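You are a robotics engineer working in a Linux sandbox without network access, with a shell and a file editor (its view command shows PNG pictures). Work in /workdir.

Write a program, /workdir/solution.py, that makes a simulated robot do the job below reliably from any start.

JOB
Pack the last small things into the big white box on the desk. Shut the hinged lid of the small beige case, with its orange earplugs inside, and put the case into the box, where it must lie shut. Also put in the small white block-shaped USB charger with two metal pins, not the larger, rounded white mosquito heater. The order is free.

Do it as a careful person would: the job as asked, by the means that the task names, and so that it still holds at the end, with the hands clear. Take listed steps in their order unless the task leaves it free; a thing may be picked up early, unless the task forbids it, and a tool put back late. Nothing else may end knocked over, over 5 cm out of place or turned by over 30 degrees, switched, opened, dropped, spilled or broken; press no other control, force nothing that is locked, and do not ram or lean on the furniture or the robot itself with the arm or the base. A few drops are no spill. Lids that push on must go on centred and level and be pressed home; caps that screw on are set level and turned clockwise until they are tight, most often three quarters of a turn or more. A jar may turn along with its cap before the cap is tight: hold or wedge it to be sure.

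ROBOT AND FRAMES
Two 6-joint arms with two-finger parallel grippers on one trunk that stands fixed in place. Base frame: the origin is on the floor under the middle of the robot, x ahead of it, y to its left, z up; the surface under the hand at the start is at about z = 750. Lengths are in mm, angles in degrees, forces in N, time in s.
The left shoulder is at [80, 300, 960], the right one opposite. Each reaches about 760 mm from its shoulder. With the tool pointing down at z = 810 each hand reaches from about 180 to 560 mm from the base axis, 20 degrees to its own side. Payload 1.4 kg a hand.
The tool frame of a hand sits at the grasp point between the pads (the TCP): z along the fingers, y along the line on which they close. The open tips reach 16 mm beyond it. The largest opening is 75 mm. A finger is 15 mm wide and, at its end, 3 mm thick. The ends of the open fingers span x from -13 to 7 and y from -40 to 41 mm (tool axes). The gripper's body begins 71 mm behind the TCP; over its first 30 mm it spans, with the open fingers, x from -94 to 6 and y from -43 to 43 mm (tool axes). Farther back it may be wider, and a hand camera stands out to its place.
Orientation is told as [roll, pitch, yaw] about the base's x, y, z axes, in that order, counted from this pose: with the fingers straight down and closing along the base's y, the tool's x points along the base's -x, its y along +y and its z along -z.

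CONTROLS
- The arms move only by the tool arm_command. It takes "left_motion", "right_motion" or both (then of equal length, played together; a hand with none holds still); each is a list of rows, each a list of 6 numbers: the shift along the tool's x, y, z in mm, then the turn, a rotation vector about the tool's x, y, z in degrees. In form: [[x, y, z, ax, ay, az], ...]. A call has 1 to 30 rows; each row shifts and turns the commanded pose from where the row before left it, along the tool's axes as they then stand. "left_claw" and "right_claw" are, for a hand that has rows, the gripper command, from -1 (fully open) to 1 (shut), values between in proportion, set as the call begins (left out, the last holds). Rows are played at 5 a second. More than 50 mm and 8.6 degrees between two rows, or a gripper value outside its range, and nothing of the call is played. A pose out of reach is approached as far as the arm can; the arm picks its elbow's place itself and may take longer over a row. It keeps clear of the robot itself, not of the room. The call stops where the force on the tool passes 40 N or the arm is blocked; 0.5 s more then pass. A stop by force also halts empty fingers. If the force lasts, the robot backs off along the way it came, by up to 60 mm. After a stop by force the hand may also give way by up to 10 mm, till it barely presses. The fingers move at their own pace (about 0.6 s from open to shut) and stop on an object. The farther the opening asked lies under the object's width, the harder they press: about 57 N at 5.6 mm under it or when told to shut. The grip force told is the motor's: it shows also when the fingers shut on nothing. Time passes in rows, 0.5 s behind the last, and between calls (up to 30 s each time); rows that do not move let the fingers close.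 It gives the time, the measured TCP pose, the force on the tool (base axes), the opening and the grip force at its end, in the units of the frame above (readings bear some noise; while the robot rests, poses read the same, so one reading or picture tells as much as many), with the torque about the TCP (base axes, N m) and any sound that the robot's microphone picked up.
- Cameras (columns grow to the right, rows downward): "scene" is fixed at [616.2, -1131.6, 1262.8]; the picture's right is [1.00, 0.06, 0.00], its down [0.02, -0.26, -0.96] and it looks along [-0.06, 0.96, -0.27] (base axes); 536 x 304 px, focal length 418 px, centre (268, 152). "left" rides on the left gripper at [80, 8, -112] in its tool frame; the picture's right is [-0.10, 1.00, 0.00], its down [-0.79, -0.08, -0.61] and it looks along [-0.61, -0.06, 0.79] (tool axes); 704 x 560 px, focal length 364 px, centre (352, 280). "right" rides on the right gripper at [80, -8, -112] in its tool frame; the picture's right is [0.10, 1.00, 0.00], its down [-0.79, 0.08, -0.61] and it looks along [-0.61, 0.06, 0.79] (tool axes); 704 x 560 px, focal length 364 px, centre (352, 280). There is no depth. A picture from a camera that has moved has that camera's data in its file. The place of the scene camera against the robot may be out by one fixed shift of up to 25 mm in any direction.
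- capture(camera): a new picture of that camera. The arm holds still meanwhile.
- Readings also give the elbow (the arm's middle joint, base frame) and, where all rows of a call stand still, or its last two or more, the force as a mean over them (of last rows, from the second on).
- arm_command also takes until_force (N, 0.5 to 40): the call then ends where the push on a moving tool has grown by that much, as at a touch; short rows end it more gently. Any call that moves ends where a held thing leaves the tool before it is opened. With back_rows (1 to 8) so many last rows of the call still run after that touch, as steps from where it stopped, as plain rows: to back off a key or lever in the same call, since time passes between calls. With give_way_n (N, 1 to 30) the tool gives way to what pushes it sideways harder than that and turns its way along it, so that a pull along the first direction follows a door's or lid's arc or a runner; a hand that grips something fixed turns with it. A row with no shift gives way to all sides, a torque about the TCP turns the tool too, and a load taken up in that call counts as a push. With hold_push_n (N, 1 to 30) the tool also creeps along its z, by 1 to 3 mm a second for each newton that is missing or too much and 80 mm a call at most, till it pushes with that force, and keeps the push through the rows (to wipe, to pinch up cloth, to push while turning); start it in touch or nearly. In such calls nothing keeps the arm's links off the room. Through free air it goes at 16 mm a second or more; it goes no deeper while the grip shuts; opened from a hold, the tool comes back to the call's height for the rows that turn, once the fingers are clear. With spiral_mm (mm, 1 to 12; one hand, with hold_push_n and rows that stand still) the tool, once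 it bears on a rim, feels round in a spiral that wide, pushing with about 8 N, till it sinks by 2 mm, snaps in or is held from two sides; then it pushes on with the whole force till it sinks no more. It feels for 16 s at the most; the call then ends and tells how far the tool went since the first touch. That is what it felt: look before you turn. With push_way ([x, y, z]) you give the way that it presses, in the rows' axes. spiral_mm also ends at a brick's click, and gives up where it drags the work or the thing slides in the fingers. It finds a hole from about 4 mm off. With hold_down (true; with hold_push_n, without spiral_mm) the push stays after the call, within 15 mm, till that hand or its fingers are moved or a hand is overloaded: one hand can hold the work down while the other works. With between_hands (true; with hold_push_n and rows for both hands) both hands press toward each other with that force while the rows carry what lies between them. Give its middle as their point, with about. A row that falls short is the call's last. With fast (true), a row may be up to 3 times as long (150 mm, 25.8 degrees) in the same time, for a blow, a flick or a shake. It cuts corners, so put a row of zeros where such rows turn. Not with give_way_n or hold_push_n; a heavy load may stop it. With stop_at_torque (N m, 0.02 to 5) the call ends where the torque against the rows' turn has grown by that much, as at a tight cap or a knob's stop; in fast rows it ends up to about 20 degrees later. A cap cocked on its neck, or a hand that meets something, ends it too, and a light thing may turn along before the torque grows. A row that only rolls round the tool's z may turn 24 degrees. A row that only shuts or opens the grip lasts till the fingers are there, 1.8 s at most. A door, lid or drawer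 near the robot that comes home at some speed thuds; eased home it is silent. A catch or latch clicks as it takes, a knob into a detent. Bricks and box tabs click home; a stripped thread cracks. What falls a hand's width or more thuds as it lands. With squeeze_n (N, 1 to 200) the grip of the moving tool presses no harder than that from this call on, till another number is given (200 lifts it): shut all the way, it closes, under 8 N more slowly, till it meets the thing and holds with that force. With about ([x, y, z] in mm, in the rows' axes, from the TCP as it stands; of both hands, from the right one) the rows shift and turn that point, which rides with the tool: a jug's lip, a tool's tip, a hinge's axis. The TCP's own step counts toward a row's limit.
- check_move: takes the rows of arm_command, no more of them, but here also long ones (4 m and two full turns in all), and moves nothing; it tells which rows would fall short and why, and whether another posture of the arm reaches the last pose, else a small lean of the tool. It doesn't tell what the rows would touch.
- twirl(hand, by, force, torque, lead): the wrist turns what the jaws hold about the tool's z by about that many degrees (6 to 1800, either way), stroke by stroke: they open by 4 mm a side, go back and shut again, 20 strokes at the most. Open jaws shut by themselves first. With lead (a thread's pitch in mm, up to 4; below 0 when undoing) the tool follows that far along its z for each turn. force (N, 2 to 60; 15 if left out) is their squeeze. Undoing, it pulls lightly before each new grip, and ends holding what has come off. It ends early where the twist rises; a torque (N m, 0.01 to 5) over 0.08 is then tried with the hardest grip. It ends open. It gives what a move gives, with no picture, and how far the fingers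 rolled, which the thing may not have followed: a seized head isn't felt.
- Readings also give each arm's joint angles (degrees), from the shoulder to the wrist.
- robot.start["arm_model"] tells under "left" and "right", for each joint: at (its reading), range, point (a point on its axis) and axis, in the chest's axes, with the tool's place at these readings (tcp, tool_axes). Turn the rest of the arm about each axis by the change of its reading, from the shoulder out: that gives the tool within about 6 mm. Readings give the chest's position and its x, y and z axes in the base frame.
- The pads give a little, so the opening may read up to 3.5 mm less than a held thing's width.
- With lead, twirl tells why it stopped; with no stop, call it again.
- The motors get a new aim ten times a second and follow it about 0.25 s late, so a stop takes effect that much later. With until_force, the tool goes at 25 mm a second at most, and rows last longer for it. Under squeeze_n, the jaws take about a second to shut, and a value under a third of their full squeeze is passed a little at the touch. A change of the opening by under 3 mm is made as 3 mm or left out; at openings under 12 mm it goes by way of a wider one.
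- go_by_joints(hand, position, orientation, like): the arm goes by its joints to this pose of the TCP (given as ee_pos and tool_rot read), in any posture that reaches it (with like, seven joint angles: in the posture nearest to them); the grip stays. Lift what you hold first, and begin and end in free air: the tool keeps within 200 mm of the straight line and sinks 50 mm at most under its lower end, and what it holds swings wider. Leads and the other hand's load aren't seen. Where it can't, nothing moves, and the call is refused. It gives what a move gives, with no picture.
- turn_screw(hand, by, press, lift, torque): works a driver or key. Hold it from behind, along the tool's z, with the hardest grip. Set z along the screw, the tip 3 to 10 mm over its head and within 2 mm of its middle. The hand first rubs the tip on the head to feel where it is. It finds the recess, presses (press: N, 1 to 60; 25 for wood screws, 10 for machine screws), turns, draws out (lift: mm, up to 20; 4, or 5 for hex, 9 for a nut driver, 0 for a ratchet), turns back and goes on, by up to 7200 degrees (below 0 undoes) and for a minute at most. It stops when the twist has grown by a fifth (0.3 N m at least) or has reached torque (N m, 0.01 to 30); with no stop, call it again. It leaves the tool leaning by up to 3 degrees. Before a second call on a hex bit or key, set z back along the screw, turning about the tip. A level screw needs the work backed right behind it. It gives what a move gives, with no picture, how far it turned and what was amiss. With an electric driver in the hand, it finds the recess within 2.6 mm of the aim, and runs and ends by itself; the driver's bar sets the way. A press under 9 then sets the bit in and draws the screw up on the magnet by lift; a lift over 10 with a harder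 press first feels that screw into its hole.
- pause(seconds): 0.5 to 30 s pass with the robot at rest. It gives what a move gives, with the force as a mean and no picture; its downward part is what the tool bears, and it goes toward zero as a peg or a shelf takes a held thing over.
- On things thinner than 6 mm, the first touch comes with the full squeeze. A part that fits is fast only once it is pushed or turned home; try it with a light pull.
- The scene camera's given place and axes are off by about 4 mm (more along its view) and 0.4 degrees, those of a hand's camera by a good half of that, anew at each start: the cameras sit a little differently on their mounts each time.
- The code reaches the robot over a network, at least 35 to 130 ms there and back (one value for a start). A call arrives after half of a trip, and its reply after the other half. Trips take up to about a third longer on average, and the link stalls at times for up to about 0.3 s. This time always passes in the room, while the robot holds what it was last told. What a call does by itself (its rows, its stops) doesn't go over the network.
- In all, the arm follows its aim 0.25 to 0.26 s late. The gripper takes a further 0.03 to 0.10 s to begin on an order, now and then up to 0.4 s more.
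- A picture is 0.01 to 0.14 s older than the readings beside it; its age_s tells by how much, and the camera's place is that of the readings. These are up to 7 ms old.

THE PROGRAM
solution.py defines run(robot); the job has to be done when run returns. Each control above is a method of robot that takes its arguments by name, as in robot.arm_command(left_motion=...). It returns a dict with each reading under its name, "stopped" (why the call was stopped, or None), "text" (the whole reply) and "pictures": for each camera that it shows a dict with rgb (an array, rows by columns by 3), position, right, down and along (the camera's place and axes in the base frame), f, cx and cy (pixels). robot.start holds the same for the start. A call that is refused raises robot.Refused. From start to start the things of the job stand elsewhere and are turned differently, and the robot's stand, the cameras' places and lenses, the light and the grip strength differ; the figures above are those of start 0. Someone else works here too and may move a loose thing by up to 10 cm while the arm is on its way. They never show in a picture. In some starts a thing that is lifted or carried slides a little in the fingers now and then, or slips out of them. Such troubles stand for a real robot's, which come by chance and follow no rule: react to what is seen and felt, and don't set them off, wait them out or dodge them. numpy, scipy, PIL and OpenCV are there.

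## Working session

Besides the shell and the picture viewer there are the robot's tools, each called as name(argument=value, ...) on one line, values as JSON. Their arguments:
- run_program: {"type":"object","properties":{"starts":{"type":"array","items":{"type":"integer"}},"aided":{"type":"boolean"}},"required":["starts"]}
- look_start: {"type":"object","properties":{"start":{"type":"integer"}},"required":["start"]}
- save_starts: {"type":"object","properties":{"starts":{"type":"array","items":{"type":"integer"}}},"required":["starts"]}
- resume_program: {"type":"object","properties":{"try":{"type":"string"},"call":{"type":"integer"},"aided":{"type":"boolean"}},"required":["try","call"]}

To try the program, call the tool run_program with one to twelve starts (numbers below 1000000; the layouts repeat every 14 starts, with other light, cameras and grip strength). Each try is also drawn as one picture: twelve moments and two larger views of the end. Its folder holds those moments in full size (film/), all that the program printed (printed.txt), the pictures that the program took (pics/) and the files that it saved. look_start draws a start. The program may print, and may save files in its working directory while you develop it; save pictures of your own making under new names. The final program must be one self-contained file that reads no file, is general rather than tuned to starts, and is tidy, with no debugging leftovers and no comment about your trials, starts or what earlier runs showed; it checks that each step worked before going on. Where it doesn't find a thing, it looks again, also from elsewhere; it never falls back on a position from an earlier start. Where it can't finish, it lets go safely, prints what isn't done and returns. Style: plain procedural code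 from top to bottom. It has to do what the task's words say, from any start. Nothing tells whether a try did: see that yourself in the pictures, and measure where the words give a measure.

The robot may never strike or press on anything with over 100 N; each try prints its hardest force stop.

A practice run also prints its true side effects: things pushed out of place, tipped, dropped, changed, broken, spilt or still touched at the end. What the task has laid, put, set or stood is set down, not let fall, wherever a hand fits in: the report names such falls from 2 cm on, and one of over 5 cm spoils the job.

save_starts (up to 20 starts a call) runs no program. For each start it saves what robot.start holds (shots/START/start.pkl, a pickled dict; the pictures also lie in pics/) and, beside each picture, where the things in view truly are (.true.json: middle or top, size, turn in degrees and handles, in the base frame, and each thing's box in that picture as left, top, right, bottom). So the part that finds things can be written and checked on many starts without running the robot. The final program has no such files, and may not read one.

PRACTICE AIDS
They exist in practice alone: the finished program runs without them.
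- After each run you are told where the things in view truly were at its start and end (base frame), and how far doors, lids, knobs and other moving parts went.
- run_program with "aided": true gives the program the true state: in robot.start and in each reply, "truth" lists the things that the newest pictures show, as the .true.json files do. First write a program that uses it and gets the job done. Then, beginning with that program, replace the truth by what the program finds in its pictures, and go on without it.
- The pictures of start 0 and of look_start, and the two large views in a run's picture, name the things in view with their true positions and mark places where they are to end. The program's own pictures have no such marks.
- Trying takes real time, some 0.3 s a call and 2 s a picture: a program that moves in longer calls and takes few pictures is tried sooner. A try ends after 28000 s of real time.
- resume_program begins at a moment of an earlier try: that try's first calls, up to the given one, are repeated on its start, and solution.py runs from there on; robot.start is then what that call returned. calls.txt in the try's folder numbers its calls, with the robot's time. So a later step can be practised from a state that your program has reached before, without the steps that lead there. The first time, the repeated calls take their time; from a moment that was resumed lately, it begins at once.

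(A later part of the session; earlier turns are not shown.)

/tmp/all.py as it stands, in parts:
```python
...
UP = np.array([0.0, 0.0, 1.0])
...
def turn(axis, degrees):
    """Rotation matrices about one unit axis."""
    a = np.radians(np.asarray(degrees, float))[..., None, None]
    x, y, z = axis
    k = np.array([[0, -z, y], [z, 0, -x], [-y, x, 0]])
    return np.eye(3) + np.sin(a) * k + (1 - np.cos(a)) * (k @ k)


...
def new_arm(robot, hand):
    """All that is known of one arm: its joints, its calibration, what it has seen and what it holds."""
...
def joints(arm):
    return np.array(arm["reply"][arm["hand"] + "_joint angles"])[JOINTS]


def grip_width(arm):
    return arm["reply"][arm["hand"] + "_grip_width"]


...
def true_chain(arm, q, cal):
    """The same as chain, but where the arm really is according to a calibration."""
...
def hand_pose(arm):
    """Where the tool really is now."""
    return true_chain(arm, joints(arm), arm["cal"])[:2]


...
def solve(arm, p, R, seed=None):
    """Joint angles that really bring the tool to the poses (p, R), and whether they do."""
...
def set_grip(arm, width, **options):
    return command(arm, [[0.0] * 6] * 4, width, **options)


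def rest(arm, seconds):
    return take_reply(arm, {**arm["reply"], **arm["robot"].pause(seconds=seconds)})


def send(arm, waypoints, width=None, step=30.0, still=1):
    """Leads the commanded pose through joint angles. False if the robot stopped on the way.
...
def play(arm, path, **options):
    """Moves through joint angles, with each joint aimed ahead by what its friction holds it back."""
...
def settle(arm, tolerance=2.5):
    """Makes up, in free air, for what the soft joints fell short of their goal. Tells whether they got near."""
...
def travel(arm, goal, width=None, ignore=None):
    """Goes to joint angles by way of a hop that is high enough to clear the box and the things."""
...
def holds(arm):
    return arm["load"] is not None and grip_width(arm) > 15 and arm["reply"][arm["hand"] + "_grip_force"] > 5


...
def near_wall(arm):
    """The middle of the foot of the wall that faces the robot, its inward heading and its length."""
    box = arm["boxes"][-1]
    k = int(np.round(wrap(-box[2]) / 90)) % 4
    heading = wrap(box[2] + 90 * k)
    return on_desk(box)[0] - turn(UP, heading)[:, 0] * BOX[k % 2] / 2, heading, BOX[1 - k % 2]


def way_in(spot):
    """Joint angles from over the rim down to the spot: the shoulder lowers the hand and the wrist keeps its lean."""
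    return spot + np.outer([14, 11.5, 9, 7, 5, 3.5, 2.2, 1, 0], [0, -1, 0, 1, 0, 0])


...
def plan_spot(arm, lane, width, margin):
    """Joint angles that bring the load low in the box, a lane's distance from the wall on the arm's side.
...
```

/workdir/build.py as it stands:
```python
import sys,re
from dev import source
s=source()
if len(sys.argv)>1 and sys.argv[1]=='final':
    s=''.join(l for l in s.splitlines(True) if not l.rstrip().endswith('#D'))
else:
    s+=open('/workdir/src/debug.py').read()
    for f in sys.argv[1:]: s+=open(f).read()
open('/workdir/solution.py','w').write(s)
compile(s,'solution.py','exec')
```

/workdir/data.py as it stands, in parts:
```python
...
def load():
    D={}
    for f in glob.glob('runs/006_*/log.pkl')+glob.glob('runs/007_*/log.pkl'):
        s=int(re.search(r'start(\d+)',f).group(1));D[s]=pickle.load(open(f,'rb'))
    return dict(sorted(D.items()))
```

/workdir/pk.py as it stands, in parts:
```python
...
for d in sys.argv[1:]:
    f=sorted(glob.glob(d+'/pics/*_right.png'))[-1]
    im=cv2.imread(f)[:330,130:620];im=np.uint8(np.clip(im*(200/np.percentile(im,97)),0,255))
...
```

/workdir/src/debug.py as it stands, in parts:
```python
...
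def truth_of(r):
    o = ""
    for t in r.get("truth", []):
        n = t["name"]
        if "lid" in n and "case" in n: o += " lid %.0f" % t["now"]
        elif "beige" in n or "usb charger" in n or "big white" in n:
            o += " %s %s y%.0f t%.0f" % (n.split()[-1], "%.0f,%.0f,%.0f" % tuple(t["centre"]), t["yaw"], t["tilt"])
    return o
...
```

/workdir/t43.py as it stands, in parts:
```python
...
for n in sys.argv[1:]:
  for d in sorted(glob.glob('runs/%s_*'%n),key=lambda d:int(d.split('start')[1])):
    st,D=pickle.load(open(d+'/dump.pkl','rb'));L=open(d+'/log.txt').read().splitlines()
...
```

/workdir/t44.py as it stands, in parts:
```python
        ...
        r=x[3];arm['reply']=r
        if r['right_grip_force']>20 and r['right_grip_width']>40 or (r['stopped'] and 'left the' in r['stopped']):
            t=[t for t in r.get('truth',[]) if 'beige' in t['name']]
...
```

```bash
cd /workdir && cat > x11.py <<'E'

def main(robot):
    import types
    st, D = pickle.load(open("/workdir/runs/038_start132/dump.pkl", "rb"))
    arm = new_arm(types.SimpleNamespace(start=st), "right"); arm["robot"] = robot
    x = [x for x in D[:49] if x[0] == "look"][-1]
    D2 = pickle.load(open("/workdir/runs/040_start132/dump.pkl", "rb"))[1]
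    arm["cal"], arm["boxes"], arm["load"] = x[2], x[3], [x for x in D2 if x[0] == "look" and x[5] is not None][0][5]
    arm["reply"] = robot.start; arm["aim"] = D[48][2]; arm["goal"] = joints(arm)
    def show(tag):
        r = arm["reply"]; p, R = hand_pose(arm)
        t = [t for t in r.get("truth", []) if "beige" in t["name"]]
        print(tag, "t%.1f" % r["time_s"], p.round(), grip_width(arm), truth_of(r), [((np.array(k["centre"]) - p) @ R).round(1) for k in t], r["stopped"])
    show("start")
    robot.capture(camera="right")
    for k in range(WAIT):
        rest(arm, 2.0); show("rest")
    robot.capture(camera="right")
    spot = plan_spot(arm, 113, 62, 8)
    foot, heading, _ = near_wall(arm)
    p, R = true_chain(arm, way_in(spot)[0], arm["cal"])[:2]
    frame = turn(UP, heading)
    before = solve(arm, p + frame @ [-100, 0, 45], turn(frame[:, 1], 6) @ R, spot)[0]
    q0 = joints(arm)
    for k in range(3):
        if not holds(arm): break
        travel(arm, before); show("up"); robot.capture(camera="right")
        if not holds(arm): break
        travel(arm, q0); show("down")
WAIT = 3
E
python3 build.py x11.py
```

```text
(no output)
```

resume_program(try="runs/038_start132", call=49, aided=true)

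```text
start 132: the program ran to its end; ended at 112 s after 7 calls; force stops 0; side effects: earplug case was dropped, not set down; beige earplug case was let fall 7 cm into its place; picture: runs/041_start132/film.png
truly, at the start (base frame, mm): earplug case lid middle [508.0, 50.0, 785.0], turned to 100.0 degrees (shut 0.0, open 115.0); beige earplug case middle [480.0, 50.0, 757.0], turned -90.0 degrees; big white box middle [736.0, -13.0, 812.0], turned -91.0 degrees; white usb charger middle [500.0, -130.0, 763.0], turned -89.0 degrees; orange earplug middle [474.0, 50.0, 759.0], turned 0.0 degrees; orange earplug middle [486.0, 50.0, 759.0], turned -179.0 degrees; thick white supply flex middle [614.0, 612.0, 738.0]
truly, at the end (base frame, mm): earplug case lid middle [596.0, 84.0, 753.0], turned to -0.0 degrees (shut 0.0, open 115.0); beige earplug case middle [596.0, 84.0, 764.0], turned 3.0 degrees; big white box middle [736.0, -13.0, 812.0], turned -91.0 degrees; white usb charger middle [500.0, -130.0, 763.0], turned -89.0 degrees; orange earplug middle [597.0, 82.0, 761.0], turned -71.0 degrees; orange earplug middle [589.0, 92.0, 761.0], turned -68.0 degrees; flat usb plug of the long grey cable middle [884.0, -72.0, 754.0], turned 83.0 degrees; blue battery pack one middle [923.0, -13.0, 761.0], turned -97.0 degrees; thick white supply flex middle [614.0, 612.0, 738.0]; output plug of pack two middle [922.0, -144.0, 755.0], turned 113.0 degrees
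truly, parts that move: earplug case lid turns from 0 (shut) to 115 (open) degrees: 100 at the start, -0 to 100 on the way, -0 at the end
start t99.9 [475.  48. 825.] 52.6  lid 0 case 486,51,795 y-92 t15 box 736,-13,812 y-91 t0 charger 500,-130,763 y-89 t90 [array([16.3,  3.7, 27.5])] None
rest t102.8 [475.  48. 825.] 52.6  lid 0 case 486,51,795 y-92 t15 box 736,-13,812 y-91 t0 charger 500,-130,763 y-89 t90 [array([16.3,  3.7, 27.5])] None
rest t105.4 [476.  48. 826.] 52.6  lid 0 case 486,51,796 y-92 t15 box 736,-13,812 y-91 t0 charger 500,-130,763 y-89 t90 [array([16.3,  3.2, 27. ])] None
rest t108.1 [476.  48. 826.] 52.6  lid 0 case 486,51,796 y-92 t15 box 736,-13,812 y-91 t0 charger 500,-130,763 y-89 t90 [array([16.3,  3.2, 27. ])] None
t112 stopped in row 5 (right hand): the held thing left the tool; the commanded pose is now the measured one
up t111.7 [545. -10. 919.] 0.0  lid -0 case 596,84,764 y3 t180 box 736,-13,812 y-91 t0 charger 500,-130,763 y-89 t90 [array([ 82.8,  80.2, 148.9])] stopped in row 5 (right hand): the held thing left the tool; the commanded pose is now the measured one
```

```bash
cd /workdir && ls runs/041_start132/pics runs/040_start132/pics | head -60; cat > x12.py <<'E'

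def main(robot):
    import types
    st, D = pickle.load(open("/workdir/runs/038_start132/dump.pkl", "rb"))
    arm = new_arm(types.SimpleNamespace(start=st), "right"); arm["robot"] = robot
    x = [x for x in D[:49] if x[0] == "look"][-1]
    arm["cal"], arm["boxes"] = x[2], x[3]
    arm["reply"] = robot.start; arm["aim"] = D[47][2]; arm["goal"] = joints(arm)
    def show(tag):
        r = arm["reply"]; p, R = hand_pose(arm)
        t = [t for t in r.get("truth", []) if "beige" in t["name"]]
        print(tag, "t%.1f" % r["time_s"], p.round(), grip_width(arm), r["right_grip_force"], truth_of(r)[:40], [((np.array(k["centre"]) - p) @ R).round(1) for k in t], r["stopped"])
    show("start")
    robot.capture(camera="right")
    a, b = D[47][2], D[48][2]
    for s in (0.15, 0.3, 0.5, 0.75, 1.0):
        send(arm, [a + s * (b - a)], step=15.0); show("lift")
    robot.capture(camera="right")
    for k in range(4):
        rest(arm, 2.0); show("rest")
    for k in range(3):
        send(arm, [b + [0, -6, 0, 0, 0, 0]], step=30.0); show("up")
        send(arm, [b], step=30.0); show("down")
E
python3 build.py x12.py
```

```text
runs/040_start132/pics:
000_left.json
000_left.png
000_right.json
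000_right.png
000_scene.json
000_scene.png
002_right.json
002_right.png
005_right.json
005_right.png
007_right.json
007_right.png
010_right.json
010_right.png
012_right.json
012_right.png
015_right.json
015_right.png
018_right.json
018_right.png
021_right.json
021_right.png
024_right.json
024_right.png
026_right.json
026_right.png
040_right.json
040_right.png
043_right.json
043_right.png
054_right.json
054_right.png
057_right.json
057_right.png
069_right.json
069_right.png
073_right.json
073_right.png
100_right.json
100_right.png
104_right.json
104_right.png
106_right.json
106_right.png
109_right.json
109_right.png
120_right.json
120_right.png
123_right.json
123_right.png
148_right.json
148_right.png

runs/041_start132/pics:
065_right.json
065_right.png
070_right.json
070_right.png
073_right.json
```

resume_program(try="runs/038_start132", call=48, aided=true)

```text
start 132: the program ran to its end; ended at 123 s after 17 calls; force stops 0; side effects: earplug case lid is still touched; picture: runs/042_start132/film.png
truly, at the start (base frame, mm): earplug case lid middle [508.0, 50.0, 785.0], turned to 100.0 degrees (shut 0.0, open 115.0); beige earplug case middle [480.0, 50.0, 757.0], turned -90.0 degrees; big white box middle [736.0, -13.0, 812.0], turned -91.0 degrees; white usb charger middle [500.0, -130.0, 763.0], turned -89.0 degrees; orange earplug middle [474.0, 50.0, 759.0], turned 0.0 degrees; orange earplug middle [486.0, 50.0, 759.0], turned -179.0 degrees; thick white supply flex middle [614.0, 612.0, 738.0]
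truly, at the end (base frame, mm): earplug case lid middle [477.0, 55.0, 826.0], turned to 0.0 degrees (shut 0.0, open 115.0); beige earplug case middle [481.0, 55.0, 816.0], turned -92.0 degrees; big white box middle [736.0, -13.0, 812.0], turned -91.0 degrees; white usb charger middle [500.0, -130.0, 763.0], turned -89.0 degrees; orange earplug middle [472.0, 47.0, 814.0], turned -20.0 degrees; orange earplug middle [471.0, 64.0, 813.0], turned -25.0 degrees; thick white supply flex middle [614.0, 612.0, 738.0]; charging jack of pack one middle [848.0, 221.0, 756.0], turned -78.0 degrees; flat usb plug of the long grey cable middle [884.0, -72.0, 754.0], turned 83.0 degrees
truly, parts that move: earplug case lid turns from 0 (shut) to 115 (open) degrees: 100 at the start, -0 to 100 on the way, 0 at the end
start t97.7 [474.  47. 767.] 53.2 35.7  lid -0 case 476,50,758 y-92 t0 box 736, [array([5.9, 2.8, 7.2])] None
lift t98.9 [474.  47. 768.] 53.2 35.4  lid 0 case 476,50,758 y-92 t0 box 736,- [array([6.5, 2.9, 7.9])] None
lift t99.9 [470.  43. 770.] 53.2 35.2  lid 0 case 472,45,759 y-92 t2 box 736,- [array([7.2, 2.2, 8.3])] None
lift t101.8 [473.  45. 786.] 52.9 35.9  lid 0 case 478,48,763 y-92 t16 box 736, [array([14.3,  3. , 19. ])] None
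lift t103.1 [473.  46. 804.] 52.9 35.3  lid 0 case 478,48,781 y-92 t16 box 736, [array([14.1,  2.4, 19. ])] None
lift t104.3 [473.  47. 824.] 52.9 35.3  lid 0 case 479,49,800 y-92 t17 box 736, [array([14.7,  2.3, 19.7])] None
rest t107.0 [473.  47. 824.] 52.9 35.1  lid 0 case 479,50,801 y-92 t17 box 736, [array([13.9,  3.3, 19. ])] None
rest t109.7 [474.  47. 824.] 52.9 34.9  lid 0 case 479,50,801 y-92 t17 box 736, [array([14.6,  2.8, 19.1])] None
rest t112.3 [474.  47. 824.] 52.9 34.9  lid 0 case 479,50,801 y-92 t17 box 736, [array([14.3,  3.1, 19.2])] None
rest t114.9 [474.  47. 824.] 52.9 36.0  lid 0 case 479,50,802 y-92 t17 box 736, [array([13.5,  3.1, 18.5])] None
up t116.6 [480.  56. 880.] 53.0 30.6  lid 0 case 488,61,856 y-92 t25 box 736, [array([14.9,  2.9, 21.2])] None
down t117.9 [474.  51. 837.] 53.0 30.1  lid 0 case 481,55,813 y-92 t22 box 736, [array([14.9,  3.3, 20.5])] None
up t119.1 [479.  56. 879.] 53.0 30.7  lid 0 case 487,62,854 y-92 t25 box 736, [array([15.7,  4.3, 20.9])] None
down t120.4 [475.  52. 841.] 53.0 30.7  lid 0 case 481,56,817 y-92 t22 box 736, [array([14.8,  3.9, 20.1])] None
up t121.6 [480.  56. 883.] 53.0 31.0  lid 0 case 487,62,859 y-92 t25 box 736, [array([15.7,  3.9, 20.5])] None
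down t122.8 [476.  50. 839.] 53.0 30.9  lid 0 case 481,55,816 y-92 t22 box 736, [array([14.8,  4.9, 18.8])] None
```

```bash
cd /workdir && cat > x12.py <<'E'

def main(robot):
    import types
    st, D = pickle.load(open("/workdir/runs/038_start132/dump.pkl", "rb"))
    arm = new_arm(types.SimpleNamespace(start=st), "right"); arm["robot"] = robot
    x = [x for x in D[:49] if x[0] == "look"][-1]
    arm["cal"], arm["boxes"] = x[2], x[3]
    arm["reply"] = robot.start; arm["aim"] = D[45][2]; arm["goal"] = joints(arm); arm["slack"] = np.array([1., 1, 1, -1, 1, 1])
    def state():
        r = arm["reply"]; p, R = hand_pose(arm)
        t = [t for t in r.get("truth", []) if "beige" in t["name"]][0]
        return (np.array(t["centre"]) - p) @ R, t
    p0, R0 = hand_pose(arm); c0 = np.array(state()[1]["centre"])
    for back in BACKS:
        c = np.array(state()[1]["centre"])
        p = p0 + [c[0] - c0[0] - back, c[1] - c0[1], 0]
        path = solve(arm, p + np.outer([58, 32, 16, 0], UP), R0, joints(arm))[0]
        if np.linalg.norm(p - hand_pose(arm)[0]) > 2:
            play(arm, path[1:2], step=10.0); settle(arm); play(arm, path[2:], step=10.0); settle(arm)
        set_grip(arm, 0, squeeze_n=35); set_grip(arm, 0)
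        a, t = state(); w = grip_width(arm)
        play(arm, path[-2::-1], step=15.0)
        b, t = state()
        print("back", back, "t%.0f" % arm["reply"]["time_s"], a.round(1), "slid", (b - a).round(1), "tilt %.0f" % t["tilt"], w, grip_width(arm), arm["reply"]["stopped"])
        play(arm, path[1:], step=10.0); set_grip(arm, 75); play(arm, path[2:0:-1], step=10.0); rest(arm, 1.0)
BACKS = [10, 0, 10, 0, 10, 0, 10, 0, 10, 0]
E
python3 build.py x12.py
```

```text
(no output)
```

resume_program(try="runs/038_start132", call=46, aided=true)

```text
start 132: the program ran to its end; ended at 277 s after 100 calls; force stops 0; side effects: none; picture: runs/043_start132/film.png
truly, at the start (base frame, mm): earplug case lid middle [508.0, 50.0, 785.0], turned to 100.0 degrees (shut 0.0, open 115.0); beige earplug case middle [480.0, 50.0, 757.0], turned -90.0 degrees; big white box middle [736.0, -13.0, 812.0], turned -91.0 degrees; white usb charger middle [500.0, -130.0, 763.0], turned -89.0 degrees; orange earplug middle [474.0, 50.0, 759.0], turned 0.0 degrees; orange earplug middle [486.0, 50.0, 759.0], turned -179.0 degrees; thick white supply flex middle [614.0, 612.0, 738.0]
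truly, at the end (base frame, mm): earplug case lid middle [467.0, 40.0, 768.0], turned to -0.0 degrees (shut 0.0, open 115.0); beige earplug case middle [467.0, 40.0, 757.0], turned -91.0 degrees; big white box middle [736.0, -13.0, 812.0], turned -91.0 degrees; white usb charger middle [500.0, -130.0, 763.0], turned -89.0 degrees; orange earplug middle [475.0, 48.0, 759.0], turned 163.0 degrees; orange earplug middle [477.0, 34.0, 759.0], turned 166.0 degrees; thick white supply flex middle [614.0, 612.0, 738.0]; charging jack of pack one middle [848.0, 221.0, 756.0], turned -78.0 degrees; flat usb plug of the long grey cable middle [884.0, -72.0, 754.0], turned 83.0 degrees
truly, parts that move: earplug case lid turns from 0 (shut) to 115 (open) degrees: 100 at the start, -0 to 100 on the way, -0 at the end
back 10 t104 [-1.5  2.9 16.3] slid [1.5 0.2 1.2] tilt 1 53.2 53.2 None
back 0 t120 [4.3 5.3 7.6] slid [ 1.6 -1.8  1.7] tilt 0 53.2 53.2 None
back 10 t138 [ 0.1  2.3 17. ] slid [ 0.9  1.1 -0.1] tilt 0 53.2 53.2 None
back 0 t156 [5.6 4.9 6.8] slid [ 1.4 -1.1  2.1] tilt 0 53.2 53.2 None
back 10 t174 [-1.6  3.7 16. ] slid [0.9 0.4 0.2] tilt 0 53.2 53.2 None
back 0 t194 [3.2 2.8 7. ] slid [0.4 0.3 1.8] tilt 3 53.0 53.2 None
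back 10 t213 [-1.7  2.5 15.9] slid [1.6 0.6 0.5] tilt 1 53.2 53.2 None
back 0 t231 [4.4 5.5 6.8] slid [ 2.  -0.2  0.6] tilt 1 53.3 53.3 None
back 10 t251 [-1.7  4.6 14.2] slid [ 1.8 -0.6  1.8] tilt 1 53.0 53.0 None
back 0 t269 [7.  3.7 8.1] slid [1.3 0.7 0.6] tilt 1 53.2 53.2 None
```

```bash
cd /workdir && sed -i 's/^BACKS = .*/BACKS = [0, 0, 0]/' x12.py && python3 build.py x12.py
```

```text
(no output)
```

resume_program(try="runs/038_start132", call=46, aided=true)

```text
start 132: the program ran to its end; ended at 147 s after 29 calls; force stops 0; side effects: none; picture: runs/044_start132/film.png
truly, at the start (base frame, mm): earplug case lid middle [508.0, 50.0, 785.0], turned to 100.0 degrees (shut 0.0, open 115.0); beige earplug case middle [480.0, 50.0, 757.0], turned -90.0 degrees; big white box middle [736.0, -13.0, 812.0], turned -91.0 degrees; white usb charger middle [500.0, -130.0, 763.0], turned -89.0 degrees; orange earplug middle [474.0, 50.0, 759.0], turned 0.0 degrees; orange earplug middle [486.0, 50.0, 759.0], turned -179.0 degrees; thick white supply flex middle [614.0, 612.0, 738.0]
truly, at the end (base frame, mm): earplug case lid middle [472.0, 50.0, 768.0], turned to -0.0 degrees (shut 0.0, open 115.0); beige earplug case middle [473.0, 50.0, 757.0], turned -92.0 degrees; big white box middle [736.0, -13.0, 812.0], turned -91.0 degrees; white usb charger middle [500.0, -130.0, 763.0], turned -89.0 degrees; thick white supply flex middle [614.0, 612.0, 738.0]; charging jack of pack one middle [848.0, 221.0, 756.0], turned -78.0 degrees; flat usb plug of the long grey cable middle [884.0, -72.0, 754.0], turned 83.0 degrees; blue battery pack one middle [923.0, -13.0, 761.0], turned -97.0 degrees
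truly, parts that move: earplug case lid turns from 0 (shut) to 115 (open) degrees: 100 at the start, -0 to 100 on the way, -0 at the end
back 0 t100 [5.9 2.8 7.2] slid [2.2 0.  1. ] tilt 1 53.2 53.2 None
back 0 t119 [8.7 3.5 6.8] slid [ 0.4 -0.4  1.7] tilt 1 53.3 53.3 None
back 0 t138 [7.6 2.2 8.3] slid [1.9 0.8 0.8] tilt 1 53.3 53.3 None
```

```bash
cd /workdir && ls runs/041_start132/pics runs/042_start132/pics && python3 - <<'E'
import cv2,numpy as np,glob
fs=sorted(glob.glob('runs/042_start132/pics/*right.png'))+sorted(glob.glob('runs/041_start132/pics/*right.png'))[:1]+['runs/040_start132/pics/054_right.png','runs/040_start132/pics/104_right.png','runs/040_start132/pics/120_right.png']
print(fs)
ims=[cv2.resize(cv2.imread(f)[130:560,100:600],None,fx=.9,fy=.9) for f in fs]
while len(ims)%3: ims.append(ims[0]*0)
cv2.imwrite('m.png',np.concatenate([np.concatenate(ims[i:i+3],1) for i in range(0,len(ims),3)],0))
E
```

```text
runs/041_start132/pics:
065_right.json
065_right.png
070_right.json
070_right.png
073_right.json
073_right.png

runs/042_start132/pics:
064_right.json
064_right.png
071_right.json
071_right.png
['runs/042_start132/pics/064_right.png', 'runs/042_start132/pics/071_right.png', 'runs/041_start132/pics/065_right.png', 'runs/040_start132/pics/054_right.png', 'runs/040_start132/pics/104_right.png', 'runs/040_start132/pics/120_right.png']
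```

View /workdir/m.png

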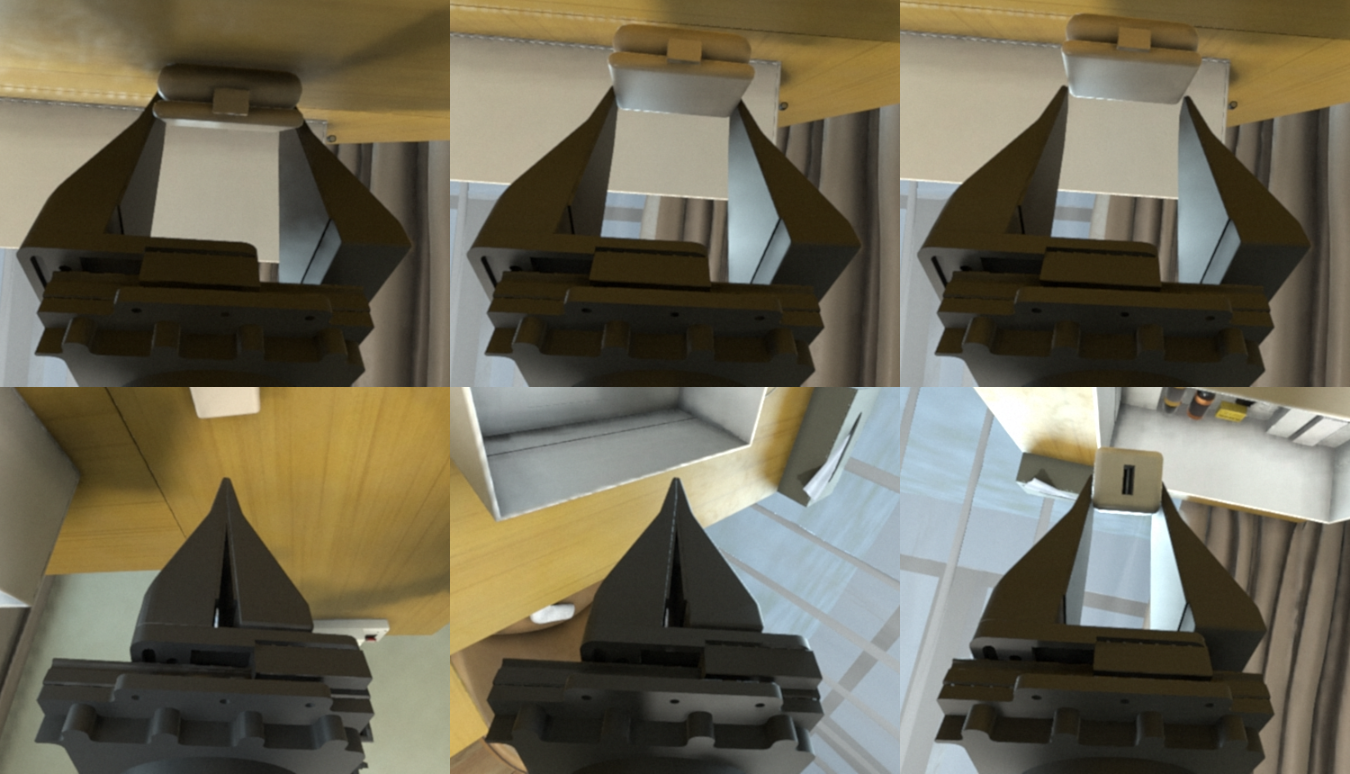

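```bash
cd /workdir && grep -n "def make_view" -A42 src/p2_box.py; cat dev.py; cat > t45.py <<'E'
"""crops of the load in the first picture of each carry"""
from dev import *
import sys
ims={True:[],False:[]}
for n in sys.argv[1:]:
  for d in sorted(glob.glob('runs/%s_*'%n),key=lambda d:int(d.split('start')[1])):
    st,D=pickle.load(open(d+'/dump.pkl','rb'))
    fs=sorted(glob.glob(d+'/pics/*_right.png'))[1:]
    looks=[(i,x) for i,x in enumerate(D) if x[0]=='look' and x[1]=='right']
    prev=False
    for f,(i,x) in zip(fs,looks):
        if x[5] is not None and not prev:
            w=D[i-1][3]['right_grip_width']
            im=cv2.imread(f)[130:310,255:455];im=np.uint8(np.clip(im*(220/np.percentile(im,97)),0,255))
            ims[w>40].append(cv2.putText(cv2.resize(im,None,fx=.75,fy=.75,interpolation=cv2.INTER_AREA),d.split('start')[1],(3,12),0,.45,(0,0,255)))
        prev=x[5] is not None
ims=ims[True]+ims[False]
while len(ims)%11: ims.append(ims[0]*0)
cv2.imwrite('m.png',np.concatenate([np.concatenate(ims[i:i+11],1) for i in range(0,len(ims),11)],0))
E
python3 t45.py 031 033 035 038
```

```text
25:def make_view(arm, picture):
26-    """Colour maps of a hand camera's picture, its place on the hand, and what the hand hides."""
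27-    p, R = chain(arm, joints(arm))[:2]
28-    axes = Rotation.from_matrix([picture["right"], picture["down"], picture["along"]]).as_matrix()
29-    rgb = cv2.GaussianBlur(picture["rgb"].astype(np.float32), (0, 0), 0.8) + 3
30-    view = {"q": joints(arm), "f": picture["f"], "centre": np.array([picture["cx"], picture["cy"]]) - 0.5,
31-            "mount": (R.T @ (picture["position"] - p), axes @ R), "rgb": rgb,
32-            "blue": np.log(rgb[..., 2] / rgb[..., 1]),
33-            "light": np.log(cv2.GaussianBlur(picture["rgb"].mean(2, np.float32), (0, 0), 0.6) + 8)}
34-    finger = [(3, -1, 15), (3, 4, 15), (-8, -1, 15), (-8, 4, 15), (8, -1, -64), (8, 27, -64), (6, 20, -50),
35-              (-80, -1, -60), (-80, 27, -60)]
36-    bodies = [[(x, y, z) for x in (9, -90) for y in (-45, 45) for z in (-64, -100)]]
37-    bodies += [[(x, s * (grip_width(arm) / 2 + y), z) for x, y, z in finger] for s in (-1, 1)]
38-    if arm["load"] is not None:
39-        bodies.append(arm["load"])
40-    hidden = cover(view, view["mount"], bodies, 5)
41-    hidden[:3] = hidden[-3:] = hidden[:, :3] = hidden[:, -3:] = True
42-    view["free"] = np.float32(~hidden)
43-    lit = ~hidden & (rgb[..., 1] > 30)
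44-    if lit.any():
45-        arm["wood"] = min(arm["wood"], np.percentile(view["blue"][lit], 15))
46-    view["wood"] = arm["wood"]
47-    return view
48-
49-
50-def cameras(arm, q, mount, cal):
51-    """Place and axes (rows: right, down, along) of the hand's camera at joint angles q."""
52-    p, R = true_chain(arm, q, cal)[:2]
53-    return p + apply(R, cal[18:21] + mount[0]), mount[1] @ flip(R @ rotation(cal[21:24]))
54-
55-
56-def camera_of(arm, view):
57-    return cameras(arm, view["q"], view["mount"], arm["cal"])
58-
59-
60-def seen_from(camera, place):
61-    """The camera in the frame of something that stands on the desk."""
62-    origin, axes = on_desk(place)
63-    return apply(flip(axes), camera[0] - origin), camera[1] @ axes
64-
65-
66-# ---------------------------------------------------------------- the box and the calibration
67-
"""offline loader of the parts"""
import glob,types,pickle,re,numpy as np
np.set_printoptions(precision=1,suppress=True,linewidth=200)
def source(): return ''.join(open(f).read() for f in sorted(glob.glob('/workdir/src/p*.py')))
def module(verbose=True):
    m=types.ModuleType('m');exec(compile(source(),'/tmp/all.py','exec'),m.__dict__);open('/tmp/all.py','w').write(source())
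    m.log=print if verbose else (lambda *a:None)
    return m
def fake(st): return types.SimpleNamespace(start=st)Traceback (most recent call last):
  File "/workdir/t45.py", line 14, in <module>
    im=cv2.imread(f)[130:310,255:455];im=np.uint8(np.clip(im*(220/np.percentile(im,97)),0,255))
       ^^^
NameError: name 'cv2' is not defined
```

View /workdir/m.png

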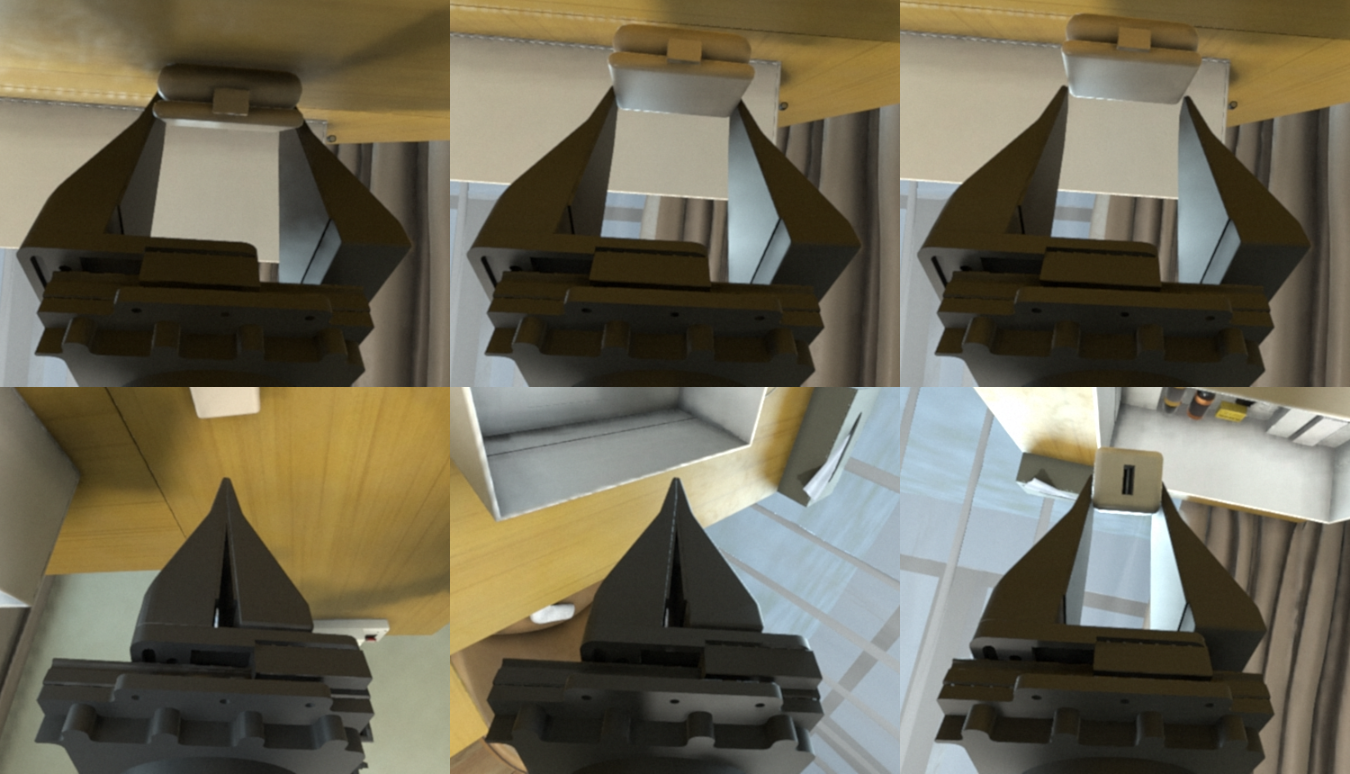

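```bash
cd /workdir && sed -i 's/^import sys$/import sys,cv2/' t45.py && python3 t45.py 031 033 035 038
```

```text
(no output)
```

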